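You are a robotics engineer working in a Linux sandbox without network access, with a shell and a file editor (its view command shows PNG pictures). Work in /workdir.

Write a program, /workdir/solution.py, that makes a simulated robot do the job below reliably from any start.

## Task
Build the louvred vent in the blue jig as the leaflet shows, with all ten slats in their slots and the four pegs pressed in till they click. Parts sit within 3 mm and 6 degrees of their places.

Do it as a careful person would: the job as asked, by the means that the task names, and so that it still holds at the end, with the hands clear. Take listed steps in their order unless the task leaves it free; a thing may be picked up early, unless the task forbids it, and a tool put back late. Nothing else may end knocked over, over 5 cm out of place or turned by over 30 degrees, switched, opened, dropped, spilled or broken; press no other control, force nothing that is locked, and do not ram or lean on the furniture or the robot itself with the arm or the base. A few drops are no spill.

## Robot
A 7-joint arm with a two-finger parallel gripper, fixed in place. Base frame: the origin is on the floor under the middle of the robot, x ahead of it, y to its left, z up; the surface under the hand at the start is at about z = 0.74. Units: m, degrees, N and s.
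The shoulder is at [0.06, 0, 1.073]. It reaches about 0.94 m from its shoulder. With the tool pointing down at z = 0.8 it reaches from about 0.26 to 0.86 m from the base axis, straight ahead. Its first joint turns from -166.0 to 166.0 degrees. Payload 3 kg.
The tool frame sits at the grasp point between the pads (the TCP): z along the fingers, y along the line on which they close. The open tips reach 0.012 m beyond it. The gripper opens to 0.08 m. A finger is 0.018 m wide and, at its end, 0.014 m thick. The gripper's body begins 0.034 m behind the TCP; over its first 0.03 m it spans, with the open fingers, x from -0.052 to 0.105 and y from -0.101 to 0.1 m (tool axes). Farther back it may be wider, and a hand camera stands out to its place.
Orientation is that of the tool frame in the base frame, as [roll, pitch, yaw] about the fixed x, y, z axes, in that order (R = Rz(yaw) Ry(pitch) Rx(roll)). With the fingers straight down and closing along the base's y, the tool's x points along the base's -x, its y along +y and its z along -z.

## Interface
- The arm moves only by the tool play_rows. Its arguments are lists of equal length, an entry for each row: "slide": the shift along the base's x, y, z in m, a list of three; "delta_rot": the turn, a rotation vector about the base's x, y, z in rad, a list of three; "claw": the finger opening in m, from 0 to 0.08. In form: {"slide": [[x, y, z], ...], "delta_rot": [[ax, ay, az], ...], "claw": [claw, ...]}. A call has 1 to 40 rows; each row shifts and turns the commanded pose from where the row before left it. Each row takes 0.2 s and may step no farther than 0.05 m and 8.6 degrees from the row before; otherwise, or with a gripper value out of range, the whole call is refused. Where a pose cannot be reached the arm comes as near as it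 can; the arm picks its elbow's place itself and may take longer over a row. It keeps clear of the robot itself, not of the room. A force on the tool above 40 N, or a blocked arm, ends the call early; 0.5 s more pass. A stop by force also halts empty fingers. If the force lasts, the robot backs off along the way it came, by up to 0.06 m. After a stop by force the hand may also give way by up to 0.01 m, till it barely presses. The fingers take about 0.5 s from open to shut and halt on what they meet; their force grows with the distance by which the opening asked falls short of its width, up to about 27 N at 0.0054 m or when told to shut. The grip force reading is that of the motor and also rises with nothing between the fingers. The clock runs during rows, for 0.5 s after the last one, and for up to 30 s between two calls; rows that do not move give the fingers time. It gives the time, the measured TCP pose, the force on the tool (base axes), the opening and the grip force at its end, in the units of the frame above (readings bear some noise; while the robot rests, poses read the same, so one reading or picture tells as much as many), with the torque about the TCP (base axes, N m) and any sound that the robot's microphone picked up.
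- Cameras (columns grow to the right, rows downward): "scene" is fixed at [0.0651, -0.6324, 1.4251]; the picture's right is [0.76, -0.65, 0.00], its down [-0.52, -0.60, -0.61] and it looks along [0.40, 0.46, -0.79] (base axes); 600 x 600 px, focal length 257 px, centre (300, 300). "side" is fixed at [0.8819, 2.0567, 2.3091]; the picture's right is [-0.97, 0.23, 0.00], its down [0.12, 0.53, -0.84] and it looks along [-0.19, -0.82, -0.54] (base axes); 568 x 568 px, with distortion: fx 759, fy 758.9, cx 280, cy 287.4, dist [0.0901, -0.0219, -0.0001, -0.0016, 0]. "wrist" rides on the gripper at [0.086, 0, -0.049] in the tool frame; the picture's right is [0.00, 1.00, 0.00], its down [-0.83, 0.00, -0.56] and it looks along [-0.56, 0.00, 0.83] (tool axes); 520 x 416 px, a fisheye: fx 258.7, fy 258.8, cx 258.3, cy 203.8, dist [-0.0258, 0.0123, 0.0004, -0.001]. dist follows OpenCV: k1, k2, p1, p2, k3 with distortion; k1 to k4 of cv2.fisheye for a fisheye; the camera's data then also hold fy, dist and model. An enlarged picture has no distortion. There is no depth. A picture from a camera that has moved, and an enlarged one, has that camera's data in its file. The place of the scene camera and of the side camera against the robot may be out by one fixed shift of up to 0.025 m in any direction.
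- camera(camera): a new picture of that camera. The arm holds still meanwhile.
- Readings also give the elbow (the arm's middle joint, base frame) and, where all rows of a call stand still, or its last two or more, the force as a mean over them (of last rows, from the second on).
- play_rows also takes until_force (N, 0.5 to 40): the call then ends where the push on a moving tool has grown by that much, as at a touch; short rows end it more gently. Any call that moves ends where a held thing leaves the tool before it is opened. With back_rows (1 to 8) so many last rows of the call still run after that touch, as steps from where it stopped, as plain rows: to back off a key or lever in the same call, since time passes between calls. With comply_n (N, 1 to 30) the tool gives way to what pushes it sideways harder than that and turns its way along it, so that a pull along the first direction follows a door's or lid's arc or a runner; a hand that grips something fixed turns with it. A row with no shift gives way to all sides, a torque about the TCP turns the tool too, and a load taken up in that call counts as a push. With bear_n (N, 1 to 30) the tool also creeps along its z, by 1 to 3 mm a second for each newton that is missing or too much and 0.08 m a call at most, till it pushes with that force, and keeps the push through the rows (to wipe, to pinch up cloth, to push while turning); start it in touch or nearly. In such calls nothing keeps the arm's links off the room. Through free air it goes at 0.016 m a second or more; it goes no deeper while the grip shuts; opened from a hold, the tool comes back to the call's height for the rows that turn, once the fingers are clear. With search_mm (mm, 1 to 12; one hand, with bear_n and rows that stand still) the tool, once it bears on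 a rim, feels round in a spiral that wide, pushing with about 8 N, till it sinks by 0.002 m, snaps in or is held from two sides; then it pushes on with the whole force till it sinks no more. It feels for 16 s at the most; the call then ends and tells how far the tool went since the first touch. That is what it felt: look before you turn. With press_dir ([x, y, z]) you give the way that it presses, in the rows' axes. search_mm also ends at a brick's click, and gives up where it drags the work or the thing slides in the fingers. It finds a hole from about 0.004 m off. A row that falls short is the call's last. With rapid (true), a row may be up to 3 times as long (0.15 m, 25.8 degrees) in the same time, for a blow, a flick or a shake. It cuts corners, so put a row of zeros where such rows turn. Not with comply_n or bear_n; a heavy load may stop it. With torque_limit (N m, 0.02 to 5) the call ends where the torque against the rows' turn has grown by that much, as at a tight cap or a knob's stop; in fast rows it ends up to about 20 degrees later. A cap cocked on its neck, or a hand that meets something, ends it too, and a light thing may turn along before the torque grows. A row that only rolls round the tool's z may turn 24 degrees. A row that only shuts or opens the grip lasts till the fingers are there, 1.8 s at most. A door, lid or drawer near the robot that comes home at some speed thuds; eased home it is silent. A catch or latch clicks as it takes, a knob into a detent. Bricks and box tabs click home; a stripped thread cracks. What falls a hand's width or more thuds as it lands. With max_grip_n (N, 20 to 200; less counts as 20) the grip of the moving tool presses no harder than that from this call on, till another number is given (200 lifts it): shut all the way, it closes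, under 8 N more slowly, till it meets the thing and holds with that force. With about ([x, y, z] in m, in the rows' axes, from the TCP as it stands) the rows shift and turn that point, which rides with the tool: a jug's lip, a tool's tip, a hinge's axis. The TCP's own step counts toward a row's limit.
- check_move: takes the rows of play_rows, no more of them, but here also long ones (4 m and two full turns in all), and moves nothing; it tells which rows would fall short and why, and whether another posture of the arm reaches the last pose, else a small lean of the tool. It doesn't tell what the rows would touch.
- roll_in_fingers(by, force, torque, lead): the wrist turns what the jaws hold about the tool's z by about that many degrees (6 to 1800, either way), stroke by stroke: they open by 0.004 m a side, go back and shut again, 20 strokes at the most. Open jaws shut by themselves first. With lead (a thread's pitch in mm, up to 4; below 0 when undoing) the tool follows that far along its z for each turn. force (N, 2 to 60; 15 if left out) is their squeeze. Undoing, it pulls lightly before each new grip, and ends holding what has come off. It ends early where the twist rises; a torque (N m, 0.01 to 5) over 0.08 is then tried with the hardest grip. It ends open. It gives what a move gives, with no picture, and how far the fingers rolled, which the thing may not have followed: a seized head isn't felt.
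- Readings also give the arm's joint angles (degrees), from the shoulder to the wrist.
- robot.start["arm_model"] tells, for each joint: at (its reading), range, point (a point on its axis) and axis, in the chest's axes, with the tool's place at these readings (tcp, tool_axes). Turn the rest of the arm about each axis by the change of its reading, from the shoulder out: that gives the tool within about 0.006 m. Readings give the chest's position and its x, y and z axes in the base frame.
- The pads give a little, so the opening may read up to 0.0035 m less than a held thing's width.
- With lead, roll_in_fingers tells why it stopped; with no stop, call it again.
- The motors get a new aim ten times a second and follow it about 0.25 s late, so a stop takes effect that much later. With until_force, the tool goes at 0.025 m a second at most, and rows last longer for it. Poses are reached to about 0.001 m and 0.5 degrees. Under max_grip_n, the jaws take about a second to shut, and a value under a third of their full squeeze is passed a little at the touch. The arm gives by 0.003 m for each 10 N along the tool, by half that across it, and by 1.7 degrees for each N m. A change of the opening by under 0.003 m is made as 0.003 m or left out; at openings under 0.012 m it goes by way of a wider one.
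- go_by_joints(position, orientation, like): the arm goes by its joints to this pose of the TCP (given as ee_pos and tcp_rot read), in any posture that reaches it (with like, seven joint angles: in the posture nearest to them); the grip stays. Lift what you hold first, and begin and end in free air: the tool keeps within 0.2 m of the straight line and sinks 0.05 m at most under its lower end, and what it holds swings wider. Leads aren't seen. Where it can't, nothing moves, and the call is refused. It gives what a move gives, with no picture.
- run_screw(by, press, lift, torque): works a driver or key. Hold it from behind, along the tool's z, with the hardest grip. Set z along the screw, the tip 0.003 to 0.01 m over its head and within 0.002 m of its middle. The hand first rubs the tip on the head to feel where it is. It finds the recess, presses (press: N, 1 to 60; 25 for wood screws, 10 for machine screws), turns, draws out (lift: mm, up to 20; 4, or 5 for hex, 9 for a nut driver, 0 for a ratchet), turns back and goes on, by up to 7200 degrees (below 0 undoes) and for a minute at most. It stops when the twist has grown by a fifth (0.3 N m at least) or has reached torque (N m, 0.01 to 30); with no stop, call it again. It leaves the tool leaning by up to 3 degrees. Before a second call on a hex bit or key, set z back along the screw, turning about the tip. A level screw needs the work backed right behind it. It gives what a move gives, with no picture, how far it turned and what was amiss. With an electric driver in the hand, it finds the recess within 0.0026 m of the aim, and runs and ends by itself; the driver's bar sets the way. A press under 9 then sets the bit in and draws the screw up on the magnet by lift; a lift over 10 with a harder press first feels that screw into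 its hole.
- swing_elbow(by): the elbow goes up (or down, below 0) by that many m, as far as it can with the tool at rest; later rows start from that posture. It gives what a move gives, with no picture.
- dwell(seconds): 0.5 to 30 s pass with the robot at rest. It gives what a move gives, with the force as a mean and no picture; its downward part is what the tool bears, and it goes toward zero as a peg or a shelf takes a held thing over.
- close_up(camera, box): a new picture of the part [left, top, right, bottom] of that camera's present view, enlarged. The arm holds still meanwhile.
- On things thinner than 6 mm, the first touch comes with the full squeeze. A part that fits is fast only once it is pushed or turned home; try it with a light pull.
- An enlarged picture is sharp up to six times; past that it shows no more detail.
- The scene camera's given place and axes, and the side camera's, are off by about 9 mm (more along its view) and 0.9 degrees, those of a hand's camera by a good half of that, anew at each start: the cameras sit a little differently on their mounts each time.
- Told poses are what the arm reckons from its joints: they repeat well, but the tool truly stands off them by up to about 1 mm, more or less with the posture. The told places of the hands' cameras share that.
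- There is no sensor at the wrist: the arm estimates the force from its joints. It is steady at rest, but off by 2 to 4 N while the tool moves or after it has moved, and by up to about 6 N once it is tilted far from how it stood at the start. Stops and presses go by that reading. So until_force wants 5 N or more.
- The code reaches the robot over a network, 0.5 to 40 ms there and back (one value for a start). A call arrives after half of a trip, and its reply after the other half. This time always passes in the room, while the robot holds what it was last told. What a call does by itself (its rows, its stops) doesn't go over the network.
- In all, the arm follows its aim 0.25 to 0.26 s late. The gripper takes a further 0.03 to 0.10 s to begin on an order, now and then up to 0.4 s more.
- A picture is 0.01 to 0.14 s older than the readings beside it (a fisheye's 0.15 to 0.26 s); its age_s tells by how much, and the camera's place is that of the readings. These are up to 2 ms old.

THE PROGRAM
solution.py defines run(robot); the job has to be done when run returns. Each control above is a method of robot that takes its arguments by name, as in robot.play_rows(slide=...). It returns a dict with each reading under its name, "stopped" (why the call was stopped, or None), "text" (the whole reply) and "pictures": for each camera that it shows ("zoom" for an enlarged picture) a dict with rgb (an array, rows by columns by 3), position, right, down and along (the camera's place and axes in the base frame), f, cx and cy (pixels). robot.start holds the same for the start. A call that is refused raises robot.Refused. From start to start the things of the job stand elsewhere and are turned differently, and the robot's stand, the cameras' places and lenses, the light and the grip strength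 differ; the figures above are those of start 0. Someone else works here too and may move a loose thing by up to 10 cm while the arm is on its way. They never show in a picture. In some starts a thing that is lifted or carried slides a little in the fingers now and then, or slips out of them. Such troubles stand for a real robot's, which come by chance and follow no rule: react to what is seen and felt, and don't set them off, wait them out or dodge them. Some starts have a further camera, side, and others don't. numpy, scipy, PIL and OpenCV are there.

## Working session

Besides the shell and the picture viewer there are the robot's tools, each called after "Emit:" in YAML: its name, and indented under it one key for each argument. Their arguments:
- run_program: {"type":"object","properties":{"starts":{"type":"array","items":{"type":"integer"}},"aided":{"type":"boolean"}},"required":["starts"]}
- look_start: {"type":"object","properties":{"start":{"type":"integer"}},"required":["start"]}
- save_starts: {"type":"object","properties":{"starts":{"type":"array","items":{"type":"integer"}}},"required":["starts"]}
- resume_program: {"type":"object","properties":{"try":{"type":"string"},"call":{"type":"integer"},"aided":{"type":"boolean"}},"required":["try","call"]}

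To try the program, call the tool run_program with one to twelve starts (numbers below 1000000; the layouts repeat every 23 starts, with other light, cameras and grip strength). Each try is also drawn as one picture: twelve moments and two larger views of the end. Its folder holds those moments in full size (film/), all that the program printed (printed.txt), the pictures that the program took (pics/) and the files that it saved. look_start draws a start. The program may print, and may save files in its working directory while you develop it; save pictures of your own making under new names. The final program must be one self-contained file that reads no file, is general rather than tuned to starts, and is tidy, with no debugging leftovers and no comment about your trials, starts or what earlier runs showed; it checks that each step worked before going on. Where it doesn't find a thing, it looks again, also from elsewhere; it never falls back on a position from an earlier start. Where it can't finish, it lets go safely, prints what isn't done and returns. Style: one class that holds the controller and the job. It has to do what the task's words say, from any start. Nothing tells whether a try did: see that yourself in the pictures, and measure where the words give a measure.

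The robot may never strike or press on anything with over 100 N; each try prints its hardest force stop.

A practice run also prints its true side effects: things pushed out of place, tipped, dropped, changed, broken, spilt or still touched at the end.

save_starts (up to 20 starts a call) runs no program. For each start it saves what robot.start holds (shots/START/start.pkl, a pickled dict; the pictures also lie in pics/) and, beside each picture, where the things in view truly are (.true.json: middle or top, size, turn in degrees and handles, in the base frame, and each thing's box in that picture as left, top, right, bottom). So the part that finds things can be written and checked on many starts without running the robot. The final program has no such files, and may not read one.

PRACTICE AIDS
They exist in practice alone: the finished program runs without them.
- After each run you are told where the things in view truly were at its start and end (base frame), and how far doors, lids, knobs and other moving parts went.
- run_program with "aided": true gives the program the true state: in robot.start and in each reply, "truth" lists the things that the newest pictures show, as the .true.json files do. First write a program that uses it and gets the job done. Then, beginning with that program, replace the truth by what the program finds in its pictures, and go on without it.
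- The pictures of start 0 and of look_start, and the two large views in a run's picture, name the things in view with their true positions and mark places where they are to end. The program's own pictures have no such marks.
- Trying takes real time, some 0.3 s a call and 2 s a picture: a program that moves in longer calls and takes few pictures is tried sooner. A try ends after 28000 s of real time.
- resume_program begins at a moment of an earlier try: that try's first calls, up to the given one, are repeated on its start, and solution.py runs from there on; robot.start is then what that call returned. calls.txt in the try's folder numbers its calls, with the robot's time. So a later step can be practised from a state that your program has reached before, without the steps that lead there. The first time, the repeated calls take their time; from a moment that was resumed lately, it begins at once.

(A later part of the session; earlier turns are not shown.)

```bash
cd /workdir; ls runs/047_start60 runs/047_start60/film; grep -a -v drift runs/047_start60/notes.txt | cut -c1-220 | tail -70
```

```text
runs/047_start60:
calls.txt
ck_233.pkl
ck_279.pkl
ck_365.pkl
ck_392.pkl
ck_420.pkl
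ck_448.pkl
ck_52.pkl
film
film.png
log.pkl
notes.txt
pics
printed.txt
solution.py

runs/047_start60/film:
00_0s.png
01_23s.png
02_68s.png
03_97s.png
04_145s.png
05_204s.png
06_266s.png
07_376s.png
08_469s.png
09_588s.png
10_829s.png
11_875s.png
[160]   in hand 44 (-2 0.8 0) 0.7 0.38
[160]   SLID
[164]   down (0, 0) -0.52 (-0.51 -0.51) [0.9, 1.3, 0.9] [0.21, -0.12, 0.07]
[169]   relocated 45 0.98 (0.08 -4.19 -2.29 3.44 0 -0.36)
[169] move aside strip (-40.04 -164.85 -8.8 -0 0 -0.96) (-40.04 -164.85 -8.8 -0 -0 -0.96)
[173] pick strip 47 share 1.0 1.0 (0.1 0.01 -0 -0 0 -0.03) 46 (0 0 15 0 24 0)
[181]   grip 29.3 (-0.1 -0.13 0.1 0.06 0.24 -0.36) [1.7, -1.1, 1.9]
[186]   in hand 49 (0 -0 0) 0.85 0.85
[191]       > stopped in row 6: force
[191]   down (0, 0) -0.4 (-0.4 -0.4) [2.4, -2.6, 0.2] [0.69, -0.06, 0.24]
[196]   relocated 50 1.0 (0.14 -0.58 -0 0 -0 0.01)
[198] posture 0 (-2.6 17.7 25.3 120.9 4 65.2 25.1) (21.74 16.36 0.03 120.35 11.65 66.48 19.14)
[201] stile near stile [('near stile', array([0.27, 0.67])), ('far stile', array([0.4 , 0.25]))]
[205] stile far stile [('near stile', array([0.24, 0.48])), ('far stile', array([0.74, 0.24]))]
[209] pick far stile 56 share 0.96 0.98 (-0.3 0.07 0 0 0 -0) 46 (0 0 38 0 0 0)
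[216]   grip 29.9 (0.58 0.31 -0.29 -0.14 -0.1 -0.14) [1.4, -0.3, 1.1]
[221]   in hand 58 (0 -0 0) 0.72 0.72
[226]   down (0 0) 0.17 (0.17 0.17) [-0.7, 0.4, 3.7] [0.04, 0.09, 0.07]
[229] posture 60 (23.2 20.8 -28.1 133.1 19.6 29.8 69.6) (-6.62 10.21 -0 133.51 -0.06 36.28 83.43)
[232]   placed 59 0.99 (0.49 0.14 0.32 -0.02 -0.02 -0.1) (0.5 0.49 0.39)
[233] CHECKPOINT far stile 233 t 445.3
[233] move aside strip (-39.9 -165.43 -8.8 0 -0 -0.95) (70.1 -165.43 -8.8 0 0 -0.95)
[237] pick strip 61 share 1.0 1.0 (0.04 0.12 -0 0 -0 0) 46 (0 0 15 0 24 0)
[242]       > stopped in row 8: force
[246]   grip 29.2 (-0.05 -0.66 -0.87 0.12 -0.06 -0.05) [2.3, -1.5, 1.3]
[251]   in hand 63 (0 -0 0) 0.86 0.86
[254]       > stopped in row 6: the force on the tool passed its limit at 40 N (the readings are from after the stop); the commanded pose is now the measured one
[254]   down (0, 0) 0.23 (0.23 0.23) [2.3, 0.1, 0.5] [0.62, -0.08, 0.18]
[259]   relocated 64 1.0 (0.33 -0.66 -0 0 -0 0.08)
[263] stile near stile [('near stile', array([0.72, 0.26]))]
[267] pick near stile 68 share 0.95 0.92 (-0.36 -0.02 0 0 0 0) 46 (0 0 38 0 0 180)
[274]   grip 29.9 (0.26 -0.17 -0.13 0.06 0.1 0.1) [2.7, 0.2, 1.2]
[278]       > stopped in row 21: the held thing left the tool; the commanded pose is now the measured one
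[278] SETBACK the near stile slipped out of the fingers
[279] CHECKPOINT setback 279 t 517.3
[291] posture 0 (25.2 19.7 27.6 90.2 -7.8 87.4 5.7) (48.56 17.59 -0 90.57 0.09 86.85 0.32)
[302] posture 0 (-20.2 37.2 -30.2 69.9 18.8 72.6 -8.5) (-40.53 33.68 -0 70.6 -0.02 70.73 0.31)
[308] posture 0 (-50.5 -60.1 40.7 159.5 35.7 76.3 -31.2) (-4.91 -46.18 -0.01 161.99 -0 64.19 0.72)
[311] inspect near stile 80 0.93 (-22.07 -50.33 24.42 89.55 2.23 -0.1) 1 from (-24 -70 3.2 0 0 2.27)
[311] roll over near stile 1 80 1 189.7 (20 9 5 0 -0 0)
[316] pick near stile 84 share 0.98 0.98 (-0.16 -0 -0.27 -0 0.05 0) 56 (0 13 20 -0 127.28 127.28)
[325]   grip 39.8 (-0.46 0.01 -0.19 0.13 0.25 -0.11) [-1.0, -0.9, 3.2]
[330]   in hand 86 (0 -0 0) 0.98 0.98
[334]   down (0, 0) 0.75 (0.72 0.72) [-1.4, -0.9, 7.3] [0.47, -0.13, 0.01]
[339]   relocated 87 0.93 (-0.19 0 0.03 -0 -0.02 -0)
[343] pick near stile 89 share 0.72 0.53 (-0.19 0 0.08 -0 -0.02 -0) 27 (189.7 13 38 -44.43 -44.43 -81.82)
[348]   grip 17.3 (-0.27 0.04 0.03 0.01 0.1 -0.1) [2.4, -0.3, 2.0]
[355] posture 0 (-45.1 -5.9 27.7 127.5 3.1 57.7 -119.9) (-16.82 -5.37 -0 127.62 0 57.76 -117.37)
[360] inspect near stile 91 0.81 (20.09 48.41 5.35 -0 0.01 -0.37) 0 from (19.63 43.89 5 -0 0 -0.04)
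[364] stile near stile [('near stile', array([0.77, 0.25]))]
[364] move aside near stile (20 48.29 5.35 0 0.01 -0.32) None
[364] SETBACK no near stile can be taken
[365] CHECKPOINT setback 365 t 711.1
[374] posture 0 (-16.3 -10.5 37.3 123.4 5.7 80.2 -4.7) (22.99 -8.27 -0 123.55 0.12 79.73 0.4)
[391] stile near stile [('near stile', array([0.79, 0.25]))]
[391] move aside near stile (20.06 48.5 5.35 -0 0.01 -0.34) None
[391] SETBACK no near stile can be taken
[392] CHECKPOINT setback 392 t 765.9
[395] posture 0 (-35.9 30.2 -25.4 74.4 11 93 -6.2) (-54.32 28.25 -0 74.42 0.08 92.34 0.31)
[402] posture 0 (-11.9 -11.1 41.7 123.3 6.7 80.2 -5.3) (32.21 -8.15 -0 123.42 0.12 79.73 0.4)
[419] stile near stile [('near stile', array([0.78, 0.23]))]
[419] move aside near stile (19.98 48.42 5.35 -0 0.01 -0.34) None
[419] SETBACK no near stile can be taken
[420] CHECKPOINT setback 420 t 822.9
[423] posture 0 (-36 34.5 -28.9 70 15.4 84.5 -7.3) (-55.68 31.58 -0 70.33 0.03 83.1 0.3)
[430] posture 0 (-18.1 -8.9 33.5 122.5 4.3 79.9 -3.3) (16.92 -7.33 -0 122.51 0.12 79.82 0.39)
[447] stile near stile [('near stile', array([0.77, 0.23]))]
[447] move aside near stile (20.05 48.38 5.35 0 0.01 -0.32) None
[447] SETBACK no near stile can be taken
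[448] CHECKPOINT setback 448 t 874.7
```

View /workdir/runs/047_start60/film.png

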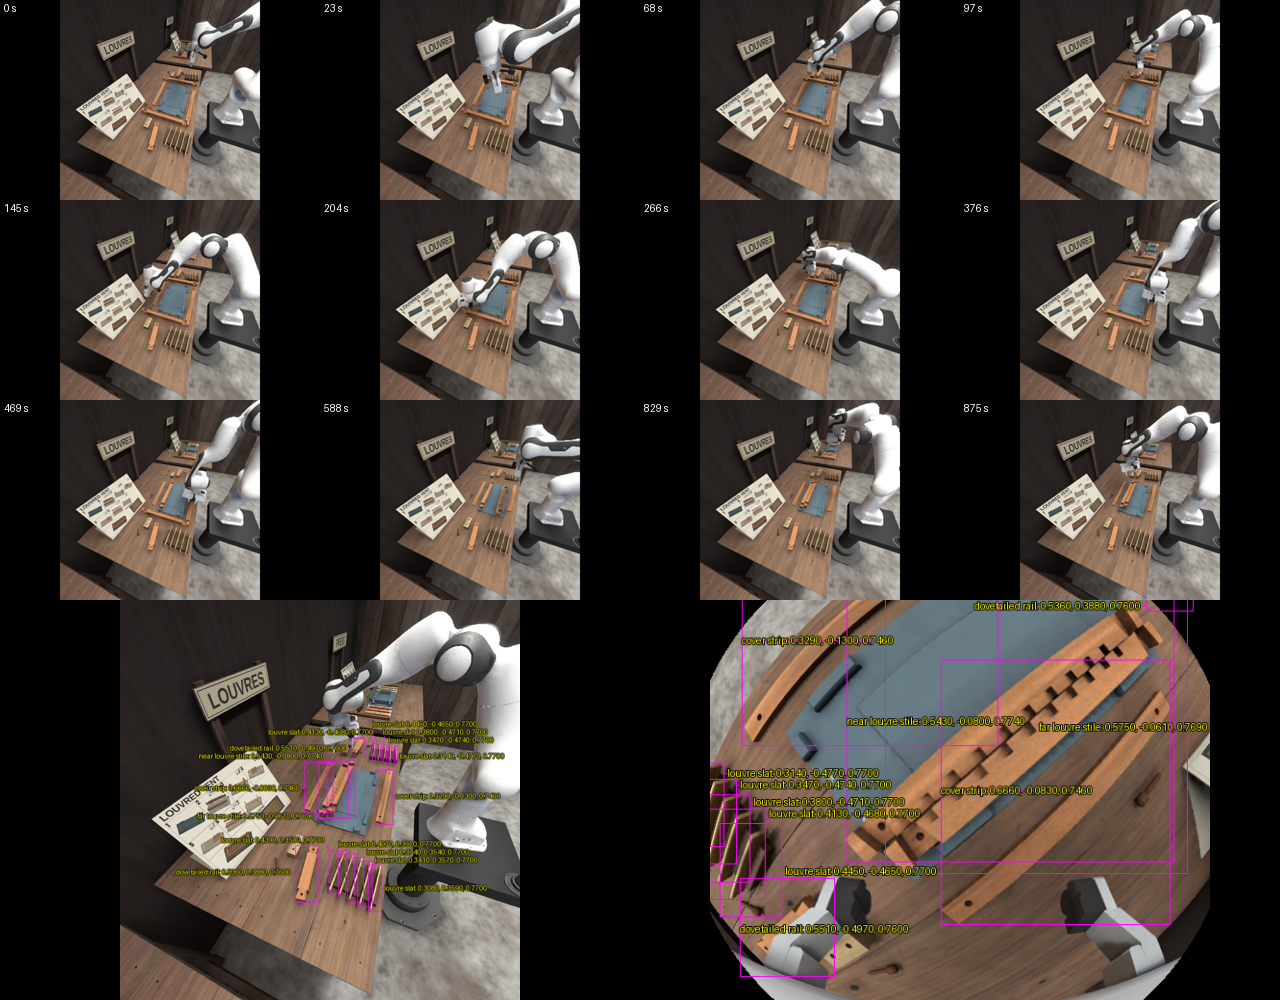

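```bash
cd /workdir && sed -n 1,400p src/f_job.py
```

```text
    # ------------------------------------------------------------ planning a part's way

    def deliveries(self, ways, targets, obstacles):
        """The grasps with which a thing can be brought to one of the targets, each with its best target."""
        costs = self.rate([(target, way) for way in ways for target in targets], obstacles).reshape(-1, len(targets))
        return [Item(grasp=way, target=targets[row.argmin()], cost=way.cost + row.min())
                for way, row in zip(ways, costs) if np.isfinite(row).any()]

    def best_plan(self, thing, plans, obstacles, least_room=0.0):
        costs = self.rate([(thing.pose, plan.grasp) for plan in plans], obstacles, least_room)
        costs += [plan.cost for plan in plans]
        return plans[costs.argmin()] if np.isfinite(costs).any() else None

    def usable(self, thing, ways, obstacles):
        """The grasps with which the thing can be taken where it lies, the best first."""
        costs = self.rate([(thing.pose, way) for way in ways], obstacles) + [way.cost for way in ways]
        return [ways[k] for k in np.argsort(costs) if costs[k] < np.inf]

    def lie_clear(self, thing, poses, clearance):
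        """At which of the poses the thing would lie on the bench or the jig's middle, clear of all else."""
        boxes = carry_boxes(inverse(self.jig) @ [thing.pose, *poses], [bounds(thing.kind, np.eye(4))])
        middle, spread = boxes[:, 0, :, 3], (np.abs(boxes[..., :3]) @ boxes[..., 4:])[:, 0, :, 0]
        extent, height = np.abs(middle[:, :2] - BENCH_MIDDLE) + spread[:, :2], (middle - spread)[:, 2]
        limit = np.clip(extent[0] + 1, BENCH_HALF - 25, BENCH_HALF - 15)
        on_bench = (extent < limit).all(1) & (height < 2 - JIG_THICKNESS)
        on_plate = (np.abs(middle) < PLATE - 15)[:, :2].all(1) & (np.abs(height - PLATE[2]) < 3)
        boxes[on_plate, :, 2, 3] += clearance + 3
        gap = gaps(carry_boxes([self.jig], boxes[:, 0]), self.obstacles(thing)[1:])[0]
        return ((on_bench | on_plate) & (gap > clearance))[1:]

    def free_places(self, thing, clearance):
        """Poses at which the thing could be put down, the nearest first."""
        rest, long = resting(thing.kind, quarter_of(thing.kind, thing.pose)), SHAPES[thing.kind].high[0] > 100
        flat = inverse(self.jig) @ thing.pose @ inverse(rest)
        here, angle = flat[:2, 3], bearing(flat[:3, 0])
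        spots = np.vstack([ring(*here, -JIG_THICKNESS, far, 24 if far else 1)
                           for far in (0, 20, 40, 60, 80, 110, 140, 180, 230, 290, 360, 440)])
        moves = list(product(spots, angle + np.array((0, 10, -10) if long else range(0, 360, 30))))
        if thing.fallen and SHAPES[thing.kind].high[0] > 90:
            spots = [*product(range(-560, 561, 20), range(-160, 321, 20), [-JIG_THICKNESS]),
                     *product(range(-80, 81, 20), range(-45, 46, 9), [PLATE[2]])]
            moves += product(spots, range(0, 360, 90 if long else 45))
        moves.sort(key=lambda move: np.hypot(*move[0][:2] - here) + abs(wrap(move[1] - angle)) / 3)
        poses = np.array([self.jig @ shift(*spot) @ turn("z", heading) @ rest for spot, heading in moves])
        return poses[self.lie_clear(thing, poses, clearance)]

    def plan_move(self, thing, plans, later):
        """A makeshift grasp, and a place from which one of the plans will work among the `later` obstacles."""
        now = self.obstacles(thing)
        ways = self.usable(thing, grasps(thing.kind, True, quarter_of(thing.kind, thing.pose)), now)
        rest = shift(z=self.bench) @ resting(thing.kind, quarter_of(thing.kind, thing.pose))
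        plans = [plan for plan in plans
                 if gaps(carry_boxes([rest @ plan.grasp.pose], plan.grasp.boxes), now[:1]).min() > 0]
        plans = sorted(plans, key=lambda plan: plan.cost)[::len(plans) // 20 + 1]
        places = self.free_places(thing, 25 if thing.kind == "peg" else 5) if ways and plans else []
        for room, drop, tried in ((6.0, 0, ways[:10]), (1.0, 5 * (thing.kind == "peg"), ways[::len(ways) // 40 + 1])):
            for first in range(0, len(places), 40):
                batch = places[first:first + 40]
                costs = self.rate([(place, plan.grasp) for place in batch for plan in plans], later, room)
                share = np.isfinite(costs).reshape(len(batch), -1).mean(1)
                for place in batch[share > (0.9 if thing.kind == "peg" else 0)]:
                    target = shift(z=drop) @ place
                    for way, cost in zip(tried, self.rate([(target, way.shut or way) for way in tried], now, room / 2)):
                        if cost < np.inf and (way.lifts or self.slides_freely(thing, way, place, now)):
                            return Item(grasp=way, target=target)
        return None

    def slides_freely(self, thing, grasp, place, obstacles):
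        poses = [thing.pose, *line(thing.pose, shift(*place[:2, 3], thing.pose[2, 3]), 10), place]
        gap = gaps(carry_boxes(poses, [bounds(thing.kind, np.eye(4))]), obstacles[1:])
        return (apart(thing.pose, place)[1] < 15 and gap.min() > min(2, gap[0, 0] - 2)
                and np.isfinite(self.rate([(pose, grasp) for pose in poses], obstacles)).all())

    # ------------------------------------------------------------ handling

    def reach_down(self, goal, way_up):
        """Brings the open fingers down round a thing; where one meets a rim it tries a little aside."""
        for aside in (0, 1.5, -1.5):
            low = goal @ shift(y=aside)
            self.glide(shift(*way_up) @ low, pace=5, until_force=12)
            self.settle(shift(*way_up) @ low)
            self.glide(low, pace=3, until_force=9)
            if apart(self.tool, low)[0] < 3:
                self.settle(low)
                return True
            note("  BLOCKED", aside, pp(inverse(low) @ self.tool))
            self.follow([shift(*5 * unit(way_up)) @ self.aim], pace=3)
        return False

    def pick(self, thing, grasp):
        """Grips the thing, after a last look from close by."""
        shape, covers = SHAPES[thing.kind], self.covers(thing)
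        views = [] if thing.kind == "peg" else [self.see_from_above(thing)]
        self.opening, out = grasp.opening, way_out(thing.pose @ grasp.pose)
        self.go(shift(*HOVER * out) @ thing.pose @ grasp.pose)
        views.append(self.see(thing))
        pose, share = fit_lengthwise(views, shape, thing.pose, covers)
        near, near_share = fit_resting(views[-1:], shape, pose, 2, covers)
        note("pick", thing.kind, views[-1].n, "share", share, near_share, pp(inverse(thing.pose) @ pose), grasp.opening, pp(grasp.pose @ DOWN))
        doubtful = min(share, near_share) < (0.25 if thing.inspected else 0.45)
        if doubtful or apart(pose, near)[0] > 4 or apart(pose, thing.pose)[0] > 10:
            self.lose(thing, "is no longer where it was")
        pose = pose if shape.high[0] > 100 else near  # the near view shows too little of the longest parts
        if thing.kind == "slat" and not thing.fallen:
            self.berths = [berth for berth in self.berths[-4:] if apart(berth, pose)[0] > 20] + [pose]
        thing.home, thing.grasp, goal = pose, grasp.shut or grasp, pose @ grasp.pose
        if not self.reach_down(goal, out * min(HOVER, carry(pose, shape.corners)[:, 2].max() + 24 - goal[2, 3])):
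            grasp.cost += SHUNNED
            raise InterruptedError(f"something is in the way at the {thing.kind}")
        for opening in range(grasp.opening - 4, 11, -4) if grasp.shut else ():
            self.set_jaws(opening)
        self.set_jaws(0.0)
        note("  grip", self.width, pp(inverse(goal) @ self.tool), self.reading["force"])
        slack = 8 if abs(grasp.pose[2, 1]) > 0.15 else 3
        if abs(self.width - grasp.width) > slack:
            grasp.cost += SHUNNED
            self.set_jaws(grasp.opening)
            self.lose(thing, "was not caught by the fingers")
        miss = (inverse(self.tool) @ goal)[:3, 3]
        thing.grip, thing.width = shift(miss[0], 0, miss[2]) @ inverse(thing.grasp.pose), self.width
        thing.pose = self.tool @ thing.grip
        thing.snapshot, thing.first_grip = self.see(thing, 10), thing.grip
        self.held, thing.built = thing, False

    def lift(self):
        """A slat that stands in a slot is drawn out along it."""
        upward = self.held.pose[:3, 2]
        way = 25 * upward if self.held.kind == "slat" and upward[2] > 0.6 else 15 * UP
        self.follow([shift(*way) @ self.aim], pace=4)
        self.rise(HOVER - way[2])

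    def check_grip(self, moves):
        """Looks whether the held thing has made one of the moves since the fingers shut, and allows for it."""
        thing = self.held
        thing.pose = self.tool @ thing.first_grip
        view = self.see(thing, 10)
        move = slide_between(thing.snapshot, view, SHAPES[thing.kind], thing.first_grip, moves)
        if move is not None: note("  SLID")
        thing.grip = thing.first_grip if move is None else move @ thing.first_grip
        thing.pose = self.tool @ thing.grip
        return view

    def sight(self, view):
        """How far to aim off, going by the held part's end and the stile that the camera sees under it."""
        held, error = self.held, np.zeros(3)
        stile = min(self.built("stile"), key=lambda stile: apart(stile.pose, view.pose)[0])
        for thing, slack, sign in ((stile, (1.5, 1.5, 0, 0, 0, 0), 1), (held, (2, 0.5, 0, 0, 0, 0.3), -1)):
            pose, share = fit_pose([view], SHAPES[thing.kind], thing.pose, slack, (2.5, 1.2, 0.6), self.covers(thing))
            error += sign * (share > 0.45) * (pose - thing.pose)[:3, 3].clip(-1.5, 1.5)
            note("  sight", thing.kind, share, (pose - thing.pose)[:3, 3] @ self.jig[:3, :2])
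        return error

    def lower(self, target, way, tolerance, offsets=((0, 0),), force=9, sighted=False):
        """Takes the held thing along `way` to the target; where it meets a rim it tries a little aside."""
        def tool_at(share, offset=(0, 0)):
            return shift(*self.jig[:3, :2] @ offset * side - share * way) @ target @ inverse(thing.grip)

        thing, length, share, side = self.held, np.linalg.norm(way), 1.0, 1
        self.go(shift(z=25) @ tool_at(1))
        view = self.check_grip(SLIDES)
        if sighted:
            target = shift(*self.sight(view)) @ target
        for count, offset in enumerate(offsets):
            self.glide(tool_at(share, offset), pace=6, until_force=12)
            self.settle(tool_at(share, offset))
            self.glide(tool_at(-1 / length, offset), pace=2, until_force=force)
            short = (tool_at(0, offset) - self.tool)[:3, 3] @ way / length
            if sighted and (short > tolerance or thing.kind == "slat"):
                self.check_grip(PIVOTS)
            ends = np.outer((1, -1), (SHAPES[thing.kind].high[0] * sighted, 0, 0))
            shorts = (carry(tool_at(0, offset) @ thing.grip, ends) - carry(self.tool @ thing.grip, ends)) @ way / length
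            note("  down", offset, short, shorts, self.reading["force"], self.reading["torque"])
            if shorts.max() < tolerance:
                return True
            if count == 0 and np.ptp(shorts) > 4:
                side = -np.sign(target[:3, :3] @ ends[shorts.argmax()] @ self.jig[:3, 1])
            share = (shorts.max() + 3) / length
            self.follow([shift(*-3 * way / length) @ self.aim], pace=3)
        return False

    def insert(self, *arguments, **options):
        if not self.lower(*arguments, **options):
            raise InterruptedError(f"the {self.held.kind} did not go into its place")

    def let_go(self, opening, away):
        thing, self.held = self.held, None
        thing.pose = self.tool @ thing.grip
        self.set_jaws(opening)
        self.follow([shift(*20 * unit(away)) @ self.aim], pace=6)
        self.rise(HOVER - 20)

    def push(self, start, end):
        """One gentle stroke of the shut fingers, and back."""
        self.opening = 0.0
        self.go(shift(z=HOVER) @ start)
        self.settle(shift(z=HOVER) @ start)
        self.glide(start, pace=5, until_force=9)
        self.settle(start)
        self.glide(end, pace=1.5, until_force=8)
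        note("  pushed", pp(inverse(end) @ self.tool))
        self.glide(shift(z=3) @ start, pace=4, until_force=9)
        self.rise(HOVER)

    def drag(self, thing, plan):
        start = thing.pose @ plan.grasp.pose
        self.opening = 0.0
        self.go(shift(z=HOVER) @ start)
        self.glide(start, pace=4, until_force=6)
        self.glide(plan.target @ plan.grasp.pose, pace=4, bear_n=7)
        self.aim = self.tool
        self.rise(HOVER)

    def relocate(self, thing, plan):
        if plan.grasp.width:
            self.pick(thing, plan.grasp)
            if plan.grasp.lifts:
                self.lift()
                self.lower(plan.target, -10 * UP, 3)
            else:
                self.glide(plan.target @ inverse(thing.grip), pace=6, spin=2)
            self.let_go(thing.grasp.opening, UP)
        else:
            self.drag(thing, plan)
        thing.pose = plan.target.copy()
        if thing.kind == "peg":
            thing.pose[2, 3] = self.bench + resting("peg")[2, 3]
        view = self.see_from_above(thing)
        thing.pose, share = fit_resting([view], SHAPES[thing.kind], thing.pose, 16, self.covers(thing))
        note("  relocated", view.n, share, pp(inverse(plan.target) @ thing.pose))
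        if share < 0.75:
            self.review(thing)

    def move_aside(self, thing, plans, later):
        """Moves a thing that can't be taken properly where it lies to where it can."""
        plan = self.plan_move(thing, plans, later)
        if not plan and thing.fallen:  # then at least to where it can be lifted
            ways = [way for way in grasps(thing.kind, True, quarter_of(thing.kind, thing.pose)) if way.lifts]
            plan = self.plan_move(thing, [Item(grasp=way, cost=way.cost) for way in ways], later)
        note("move aside", thing.kind, pp(inverse(self.jig) @ thing.pose), plan and pp(inverse(self.jig) @ plan.target))
        if plan:
            self.relocate(thing, plan)
        return plan is not None

    def plan_shove(self, peg):
        """Where a stroke of the shut fingers begins and ends that pushes a peg towards more room."""
        strokes, obstacles, shut = [], self.obstacles(peg), make_grasp(np.eye(4), 0, 0, 0)
        for (along, depth), angle, heading, pitch in product(((7, 3), (7, -3), (-28, 1)), range(0, 360, 15),
                                                             range(0, 360, 90), (0, 20, 40)):
            spot = posed(self.jig[:3, :3], carry(peg.pose, (0, 0, along))) @ turn("z", angle)
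            hand = shift(z=-depth) @ turn("z", heading) @ leaning(pitch)
            strokes.append([spot @ shift(-26) @ hand, spot @ shift(5) @ hand, spot @ shift(25)])
        starts, ends, aims = np.swapaxes(strokes, 0, 1)
        room = gaps(carry_boxes(aims, [box(np.eye(4), (-5, -5, -1), (5, 5, 5))]), obstacles[1:])[:, 0]
        costs = (self.rate([(start, shut) for start in starts], [*obstacles, bounds("peg", peg.pose)])
                 + self.rate([(end, shut) for end in ends], obstacles) - np.where(room > 0, room.clip(max=30), -np.inf))
        return (starts[costs.argmin()], ends[costs.argmin()]) if np.isfinite(costs).any() else None

    def shove(self, peg):
        """The last resort for a peg that no grasp fits."""
        if stroke := self.plan_shove(peg):
            note("shove", pp(inverse(self.jig) @ peg.pose), *[pp(inverse(self.jig) @ end @ DOWN) for end in stroke])
            self.push(*stroke)
            self.lose(peg, "had to be pushed out of a tight spot")

    def plan_roll(self, thing):
        """How the thing can be tipped onto its next face, and the move that it needs first, if any."""
        obstacles, quarter = self.obstacles(thing), quarter_of(thing.kind, thing.pose)
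        carriers = [way for way in self.usable(thing, grasps(thing.kind, True, quarter), obstacles) if way.lifts]
        carriers = carriers[:8] + carriers[8::len(carriers) // 16 + 1]
        places = np.array([thing.pose, *(self.free_places(thing, 5) if carriers else [])])
        landed = places @ tipped(thing.kind, quarter, 90)
        inward = (inverse(self.jig) @ landed @ [*bounds(thing.kind, np.eye(4))[:, 3], 1])[:, 1] > -165
        places = places[self.lie_clear(thing, landed, 5) & inward]
        for (ways, angle, lift), first in product(tippings(thing.kind, quarter), range(0, len(places), 40)):
            batch, tip = places[first:first + 40], tipped(thing.kind, quarter, angle, lift)
            costs = self.rate([(pose, way) for pose in (*batch, *batch @ tip) for way in ways], obstacles, 6.0, 1.0)
            costs = costs.reshape(2, len(batch), -1).sum(0) + [way.cost for way in ways]
            stays = (batch == thing.pose).all((1, 2))
            for k in np.argsort(costs.min(1) - 30 * stays):
                if costs[k].min() < np.inf:
                    moves = [] if stays[k] else self.deliveries(carriers, [batch[k]], obstacles)
                    move = self.best_plan(thing, moves, obstacles)
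                    if move or stays[k]:
                        return Item(grasp=ways[costs[k].argmin()], angle=angle, lift=lift, move=move)
        return None

    def roll_over(self, thing):
        """Tips a long part that lies on a wrong face onto its next one, if it can."""
        quarter, plan = quarter_of(thing.kind, thing.pose), self.plan_roll(thing)
        if not plan:
            return self.move_aside(thing, [], self.obstacles(thing))
        note("roll over", thing.kind, quarter, plan.angle, plan.lift, pp(plan.grasp.pose)[0], plan.move and pp(inverse(self.jig) @ plan.move.target @ inverse(resting(thing.kind, quarter))))
        if plan.move:
            self.relocate(thing, plan.move)
        self.pick(thing, plan.grasp)
        self.follow([thing.home @ tipped(thing.kind, quarter, share * plan.angle, share * plan.lift)
                     @ inverse(thing.grip) for share in np.linspace(0, 1, 18)], rest=1)
        self.let_go(plan.grasp.opening, -self.aim[:3, 2])
        thing.pose = thing.home @ tipped(thing.kind, quarter, 90)
        self.review(thing)
        return True

    def review(self, thing):
        """Finds anew how a thing lies that was let go loosely."""
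        self.forget(thing)
        seen = self.inspect(thing.kind, thing.pose)
        if not seen:
            self.lose(thing, "does not lie where it was put")
        thing.pose, thing.fallen = seen.pose, seen.fallen
        self.things.append(thing)

    def rerack(self, slat):
        """Brings a fallen slat a step nearer to its rack, if it can: a flat one is first stood on end in it."""
        others = [other.pose for other in self.loose("slat") if other is not slat]
        targets = [berth @ turn("z", flip) for berth in self.berths for flip in FLIPS
                   if all(apart(berth, pose)[0] > 20 for pose in others)]
        if abs(slat.pose[2, 0]) > 0.7:
            ways, targets = end_grasps(0), targets + [target @ turn("x", 180) for target in targets]
        elif quarter_of("slat", slat.pose):
            ways = end_grasps(1)
            targets = [target @ shift(z=SLAT_HALF[0] - SLAT_HALF[2]) @ turn("y", angle)
                       for target in targets for angle in (90, -90)]
        else:
            ways = grasps("slat", True)
        obstacles = self.obstacles(slat)
        plans = self.deliveries(ways, targets, obstacles) if targets else []
        plan = self.best_plan(slat, plans, obstacles)
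        note("rerack", len(plans), plan and pp(inverse(self.jig) @ plan.target))
        if not plan:
            return quarter_of("slat", slat.pose) and self.move_aside(slat, plans, obstacles)
        self.pick(slat, plan.grasp)
        self.lift()
        across = plan.target[:3, 1] @ self.jig[:3, :2]
        self.insert(plan.target, -18 * UP, 6.0, [1.2 * across * (-1) ** k * (k // 2) for k in range(1, 18)], 7)
        self.let_go(plan.grasp.opening, UP)
        self.review(slat)
        return True

    def set_right(self):
        """Brings the parts that have fallen over the right way up, as far as there is room to."""
        for thing in [thing for thing in self.things if thing.fallen and thing.kind != "block"]:
            for _ in range(5):
                if not (thing.fallen and self.rerack(thing) if thing.kind == "slat"
                        else quarter_of(thing.kind, thing.pose) and self.roll_over(thing)):
                    break

    def make_room(self):
        """Pegs and strips that the frame or their neighbours would hem in are moved while that is possible."""
        for thing in self.loose("peg") + self.loose("strip"):
            later = self.obstacles(thing, STRIP_TOP if thing.kind == "peg" else FRAME_TOP)
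            plans = [Item(grasp=way, cost=way.cost) for way in grasps(thing.kind)]
            if np.isinf(self.rate([(thing.pose, plan.grasp) for plan in plans], later, 3.0)).all():
                self.move_aside(thing, plans, later)

    def fetch(self, kind, targets):
        """Lifts a thing of the kind with a grasp that suits one of the targets."""
        things = [thing for thing in self.loose(kind) if not (quarter_of(kind, thing.pose) or stands(thing))]
        for thing in sorted(things, key=lambda thing: (not thing.fallen, apart(thing.pose, targets[0])[0])):
            obstacles = self.obstacles(thing)
            plans = self.deliveries(grasps(kind), targets, obstacles)
            plan = self.best_plan(thing, plans, obstacles)
            if not plan and (self.rerack(thing) if kind == "slat" else self.move_aside(thing, plans, obstacles)):
                plan = self.best_plan(thing, plans, obstacles)
            if plan:
                self.pick(thing, plan.grasp)
                self.lift()
                return thing, plan
        for peg in things if kind == "peg" else ():
            self.shove(peg)
        raise InterruptedError(f"no {kind} can be taken" if things else f"no loose {kind} was found")

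    # ------------------------------------------------------------ the steps

    def built(self, word):
        return [thing for thing in self.things if thing.built and word in thing.kind]

    def spanning(self, points, height):
        """The level pose midway between two points, with its x along the jig's x or y."""
        first, second = sorted(carry(inverse(self.jig), points), key=np.sum)
        return self.jig @ shift(*(first + second)[:2] / 2, height) @ turn("z", bearing(second - first))

    def across_stiles(self, x, height):
        return self.spanning([carry(stile.pose, (x, 0, 20)) for stile in self.built("stile")], height)

    def hole_in(self, kind, x, y):
        """The mouth of the hole in a rail or strip at this corner of the frame."""
        reach, top = (STILE_Y if kind == "rail" else RAIL_X), SHAPES[kind].high[2]
        holes = [carry(thing.pose, (end, 0, top)) for thing in self.built(kind) for end in (reach, -reach)]
        return min(holes, key=lambda hole: np.linalg.norm(hole - carry(self.jig, (x, y, 0))))

    def miss_of(self, thing, target):
        """Looks how far the ends of a part that was laid lie off their places."""
        shape, thing.pose = SHAPES[thing.kind], target
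        view = self.see_from_above(thing)
        thing.pose, share = fit_pose([view], shape, target, (5, 5, 0.3, 0.1, 2, 3), (8, 4, 2, 1), self.covers(thing))
        miss = np.abs(carry(inverse(target) @ thing.pose, [shape.low, shape.high]) - [shape.low, shape.high]).max(0)
        note("  placed", view.n, share, pp(inverse(target) @ thing.pose), miss)
        if share < 0.65 or miss[2] > 3.5:
            self.lose(thing, "does not lie in its place")
```

```bash
cd /workdir && sed -n 400,620p src/f_job.py
```

```text
            self.lose(thing, "does not lie in its place")
        return miss[:2].max()

    def lay(self, kind, place, drop, tolerance):
        """Lays a stile, rail or strip straight down into its place, and again if it lies a little off."""
        thing, plan = self.fetch(kind, [place] if "stile" in kind else [place, place @ turn("z", 180)])
        for tries in range(4):
            if tries:
                self.pick(thing, plan.grasp)
                self.lift()
            self.insert(plan.target, -drop * UP, drop / 3.3, 1.2 * TRIES, 12, sighted=kind == "rail")
            self.let_go(plan.grasp.opening, UP)
            if self.miss_of(thing, plan.target) < tolerance + 0.3 * tries:
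                thing.built, thing.fallen = True, False
                return
        self.lose(thing, "does not stay in its place")

    def lay_stile(self, kind, side):
        self.tell_stiles_apart()
        self.lay(kind, self.jig @ shift(0, side * (STILE_Y + 0.3)), 22, 2.0)

    def lay_rail(self, side):
        self.lay("rail", self.across_stiles(side * RAIL_X, 0), 46, 2.0)

    def lay_strip(self, side):
        for rail in self.built("rail"):
            self.measure(rail, self.see_from_above(rail))
        holes = [self.hole_in("rail", end * RAIL_X, side * STILE_Y) for end in (-1, 1)]
        self.lay("strip", self.spanning(holes, FRAME_TOP), 8, 1.3)

    def check_strip(self, side):
        """Lays a strip again that has been knocked out of its place before a peg held it."""
        things = [thing for thing in self.things if side * (inverse(self.jig) @ thing.pose)[1, 3] > 0]
        if any(map(stands, things)):
            return
        for strip in [thing for thing in things if thing.kind == "strip" and thing.built]:
            if self.miss_of(strip, strip.pose) < 2.0:
                return
            strip.built = False
        self.lay_strip(side)

    def measure(self, thing, view):
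        """Follows the small shifts of a part that is built in."""
        pose, share = fit_pose([view], SHAPES[thing.kind], thing.pose, (1, 1, 0, 0, 0, 0.1), (2, 1), self.covers(thing))
        note("   measure", thing.kind, view.n, share, pp(inverse(self.jig) @ pose)[[0, 1, 5]])
        if share > 0.45:
            thing.pose = pose

    def slot(self, number):
        """The pose of a slat that is home in the slot."""
        return self.across_stiles(SLOT_X[number], 20) @ turn("x", SLOT_LEAN) @ shift(z=0.7)

    def slat_stands_out(self, slat, number):
        """How far the two ends of the slat stand out of its slot."""
        slat.pose = self.slot(number) @ shift(z=12)
        view = self.see_from_above(slat, 25)
        fits = [fit_pose([view], SHAPES["slat"], self.slot(number) @ shift(z=out), (0.5, 0, 8, 0, 2, 0.3), (4, 2, 1),
                         self.covers(slat)) for out in (0, 9, 18, 27, 36)]
        slat.pose, share = max(fits, key=lambda fit: fit[1])
        note("  placed", view.n, share, pp(inverse(self.slot(number)) @ slat.pose))
        for stile in self.built("stile"):
            self.measure(stile, view)
        ends = carry(inverse(self.slot(number)) @ slat.pose, [(70, 0, 0), (-70, 0, 0)])
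        if share < 0.5 or ends[:, 2].min() < -6:
            self.lose(slat, "is not in its slot")
        return ends[:, 2]

    def poke(self, thing, point, way, heading):
        """Pushes along `way` up to the point with the tips of the shut fingers."""
        tools = [shift(*point) @ turn("z", bearing(self.jig[:3, 0]) + heading + flip) @ DOWN @ shift(z=-FINGER_TIP)
                 for flip in FLIPS]
        _, room, gap = self.assess(tools, hand_boxes(0), self.obstacles(thing))
        tool = tools[np.minimum(room, gap).argmax()]
        self.push(shift(*-way) @ tool, tool)

    def nudge_slat(self, slat, number, outs):
        """Pushes an end that has caught on a stile off it, else the whole slat down its slot."""
        slot, end = self.slot(number), np.sign(outs[0] - outs[1])
        if outs.max() > 30:
            point = carry(slot, (end * (SLAT_HALF[0] + 7), 0, 30))
            self.poke(slat, point, -end * 12 * slot[:3, 0], 90)
        else:
            point = carry(slot, (end * 40, 0, SLAT_HALF[2] + 1))
            self.poke(slat, point, -(outs.max() + 6) * slot[:3, 2], 0)

    def fit_slat(self, number):
        """The hand can't lean as far as the slot does, so the slat is set into its mouth and slides home."""
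        mouth = self.slot(number) @ shift(0, -0.5, 15.5) @ turn("x", -10) @ shift(z=SLAT_HALF[2])
        slat, plan = self.fetch("slat", [mouth, mouth @ turn("z", 180)])
        self.insert(plan.target, -16 * mouth[:3, 2], 2.8, SLAT_TRIES, sighted=True)
        self.let_go(15, mouth[:3, 2])
        for _ in range(4):
            outs = self.slat_stands_out(slat, number)
            if outs.max() < 2.5:
                slat.pose, slat.built = self.slot(number), True
                return
            self.nudge_slat(slat, number, outs)
        self.lose(slat, "does not go home in its slot")

    def press_peg(self, peg, hole):
        """Presses slowly on the peg's head till it clicks. The hand keeps over the hole, and rocks a peg that binds."""
        tools = [hole @ shift(z=SHAPES["peg"].high[2] + FINGER_TIP) @ turn("z", 30 * k) @ DOWN for k in range(12)]
        _, room, gap = self.assess(tools, hand_boxes(0), self.obstacles(peg))
        home = tools[np.minimum(room, gap).argmax()]
        above = shift(z=50) @ home
        self.opening = 0.0
        self.go(above)
        self.settle(above)
        idle, asides = self.reading["force"][2], list(1.2 * TRIES)
        self.glide(home, pace=2, until_force=6)
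        for _ in range(70):
            force = self.reading["force"][2] - idle
            asides = asides[int(force > 27):]
            if not asides or (self.snapped and force > 18):
                break
            drift = (self.tool - home)[:2, 3] - asides[0]
            self.follow([shift(*-0.8 * drift.clip(-2, 2), np.clip((force - 32) / 5, -3, 1)) @ self.aim], pace=1)
        note("  pressed", self.snapped, self.tool[:3, 3] - home[:3, 3], force, len(asides))
        peg.pose = shift(z=max(0, self.tool[2, 3] - home[2, 3])) @ hole
        self.follow([above], pace=8)

    def fit_peg(self, x, y):
        self.check_strip(y)
        corner = x * RAIL_X, y * STILE_Y
        lower, upper = self.hole_in("rail", *corner), self.hole_in("strip", *corner)
        hole = posed(self.jig[:3, :3], (*(0.6 * lower + 0.4 * upper)[:2], self.jig[2, 3] + STRIP_TOP))
        note("hole", lower - upper)
        peg = next((peg for peg in self.loose("peg") if stands(peg) and apart(peg.pose, hole)[0] < 45), None)
        if not peg:
            peg, plan = self.fetch("peg", [hole @ shift(z=23) @ turn("z", angle) for angle in range(0, 360, 15)])
            self.snapped = False
            self.insert(plan.target, -26 * UP, 7.0, 1.6 * TRIES, 7)
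            self.let_go(plan.grasp.opening, UP)
        self.press_peg(peg, shift(*(lower - hole[:3, 3])[:2]) @ hole)
        if not self.snapped:
            raise InterruptedError("the peg did not click")
        peg.built, peg.fallen, self.snapped = True, False, False

    # ------------------------------------------------------------ the job

    def prepare(self):
        self.find_jig()
        views = self.survey_views()
        self.find_leaflet(views)
        self.calibrate()
        for view in views:
            view.pose = view.tool @ self.mount
        self.fixtures = [box(self.jig, corners.min(0), corners.max(0)) for corners in SHAPES["jig"].solids]
        self.fixtures.append(box(self.jig, -PLATE, PLATE))
        self.find_leaflet(views)
        self.take_stock(views)

    def put_back(self):
        self.rise(max(0, self.bench + 110 - self.aim[2, 3]))
        if self.held:
            self.lower(self.held.home, -16 * UP, 4.0, TRIES)
            self.let_go(self.held.grasp.opening, UP)

    def recover(self, failures):
        """Puts back what the hand still holds, looks at the whole bench again, and tidies it."""
        self.put_back()
        self.opening = 80.0
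        self.look_again(20 * (failures - 1) * (-1) ** failures)
        self.set_right()

    def attempt(self, step, *arguments):
        for failures in range(7):
            try:
                if failures:
                    self.recover(failures)
                return step(*arguments)
            except InterruptedError as setback:
                print(f"Setback: {setback}.")
                note("SETBACK", setback); checkpoint(self, "setback")
        raise RuntimeError("a step failed again and again")

    def steps(self):
        return [("far stile", self.lay_stile, "far stile", 1), ("near stile", self.lay_stile, "near stile", -1),
                ("left rail", self.lay_rail, -1), ("right rail", self.lay_rail, 1),
                *((f"slat {number + 1}", self.fit_slat, number) for number in range(10)),
                ("near cover strip", self.lay_strip, -1), ("far cover strip", self.lay_strip, 1),
                *((f"peg {number + 1}", self.fit_peg, *corner)
                  for number, corner in enumerate(product((-1, 1), (-1, 1))))]

    def withdraw(self):
        """Leaves the hand empty and well above the bench."""
        with suppress(InterruptedError):
            self.put_back()
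        self.rise(max(0, self.bench + 220 - self.aim[2, 3]))

    def build(self):
        steps = self.steps()
        try:
            if not self.things:
                self.prepare()
                note(len(self.things)); checkpoint(self, "prepared")
            for name, step, *arguments in steps[self.done:]:
                if step not in (self.fit_slat, self.fit_peg):
                    self.attempt(self.make_room)
                self.attempt(step, *arguments)
                self.done += 1
                checkpoint(self, name)
            print("The vent is built.")
        except (RuntimeError, self.robot.Refused) as reason:
            print(f"Stopped, because {reason}. Not done: {', '.join(step[0] for step in steps[self.done:])}.")
        self.withdraw()


def run(robot):
    VentBuilder(robot).build()
```

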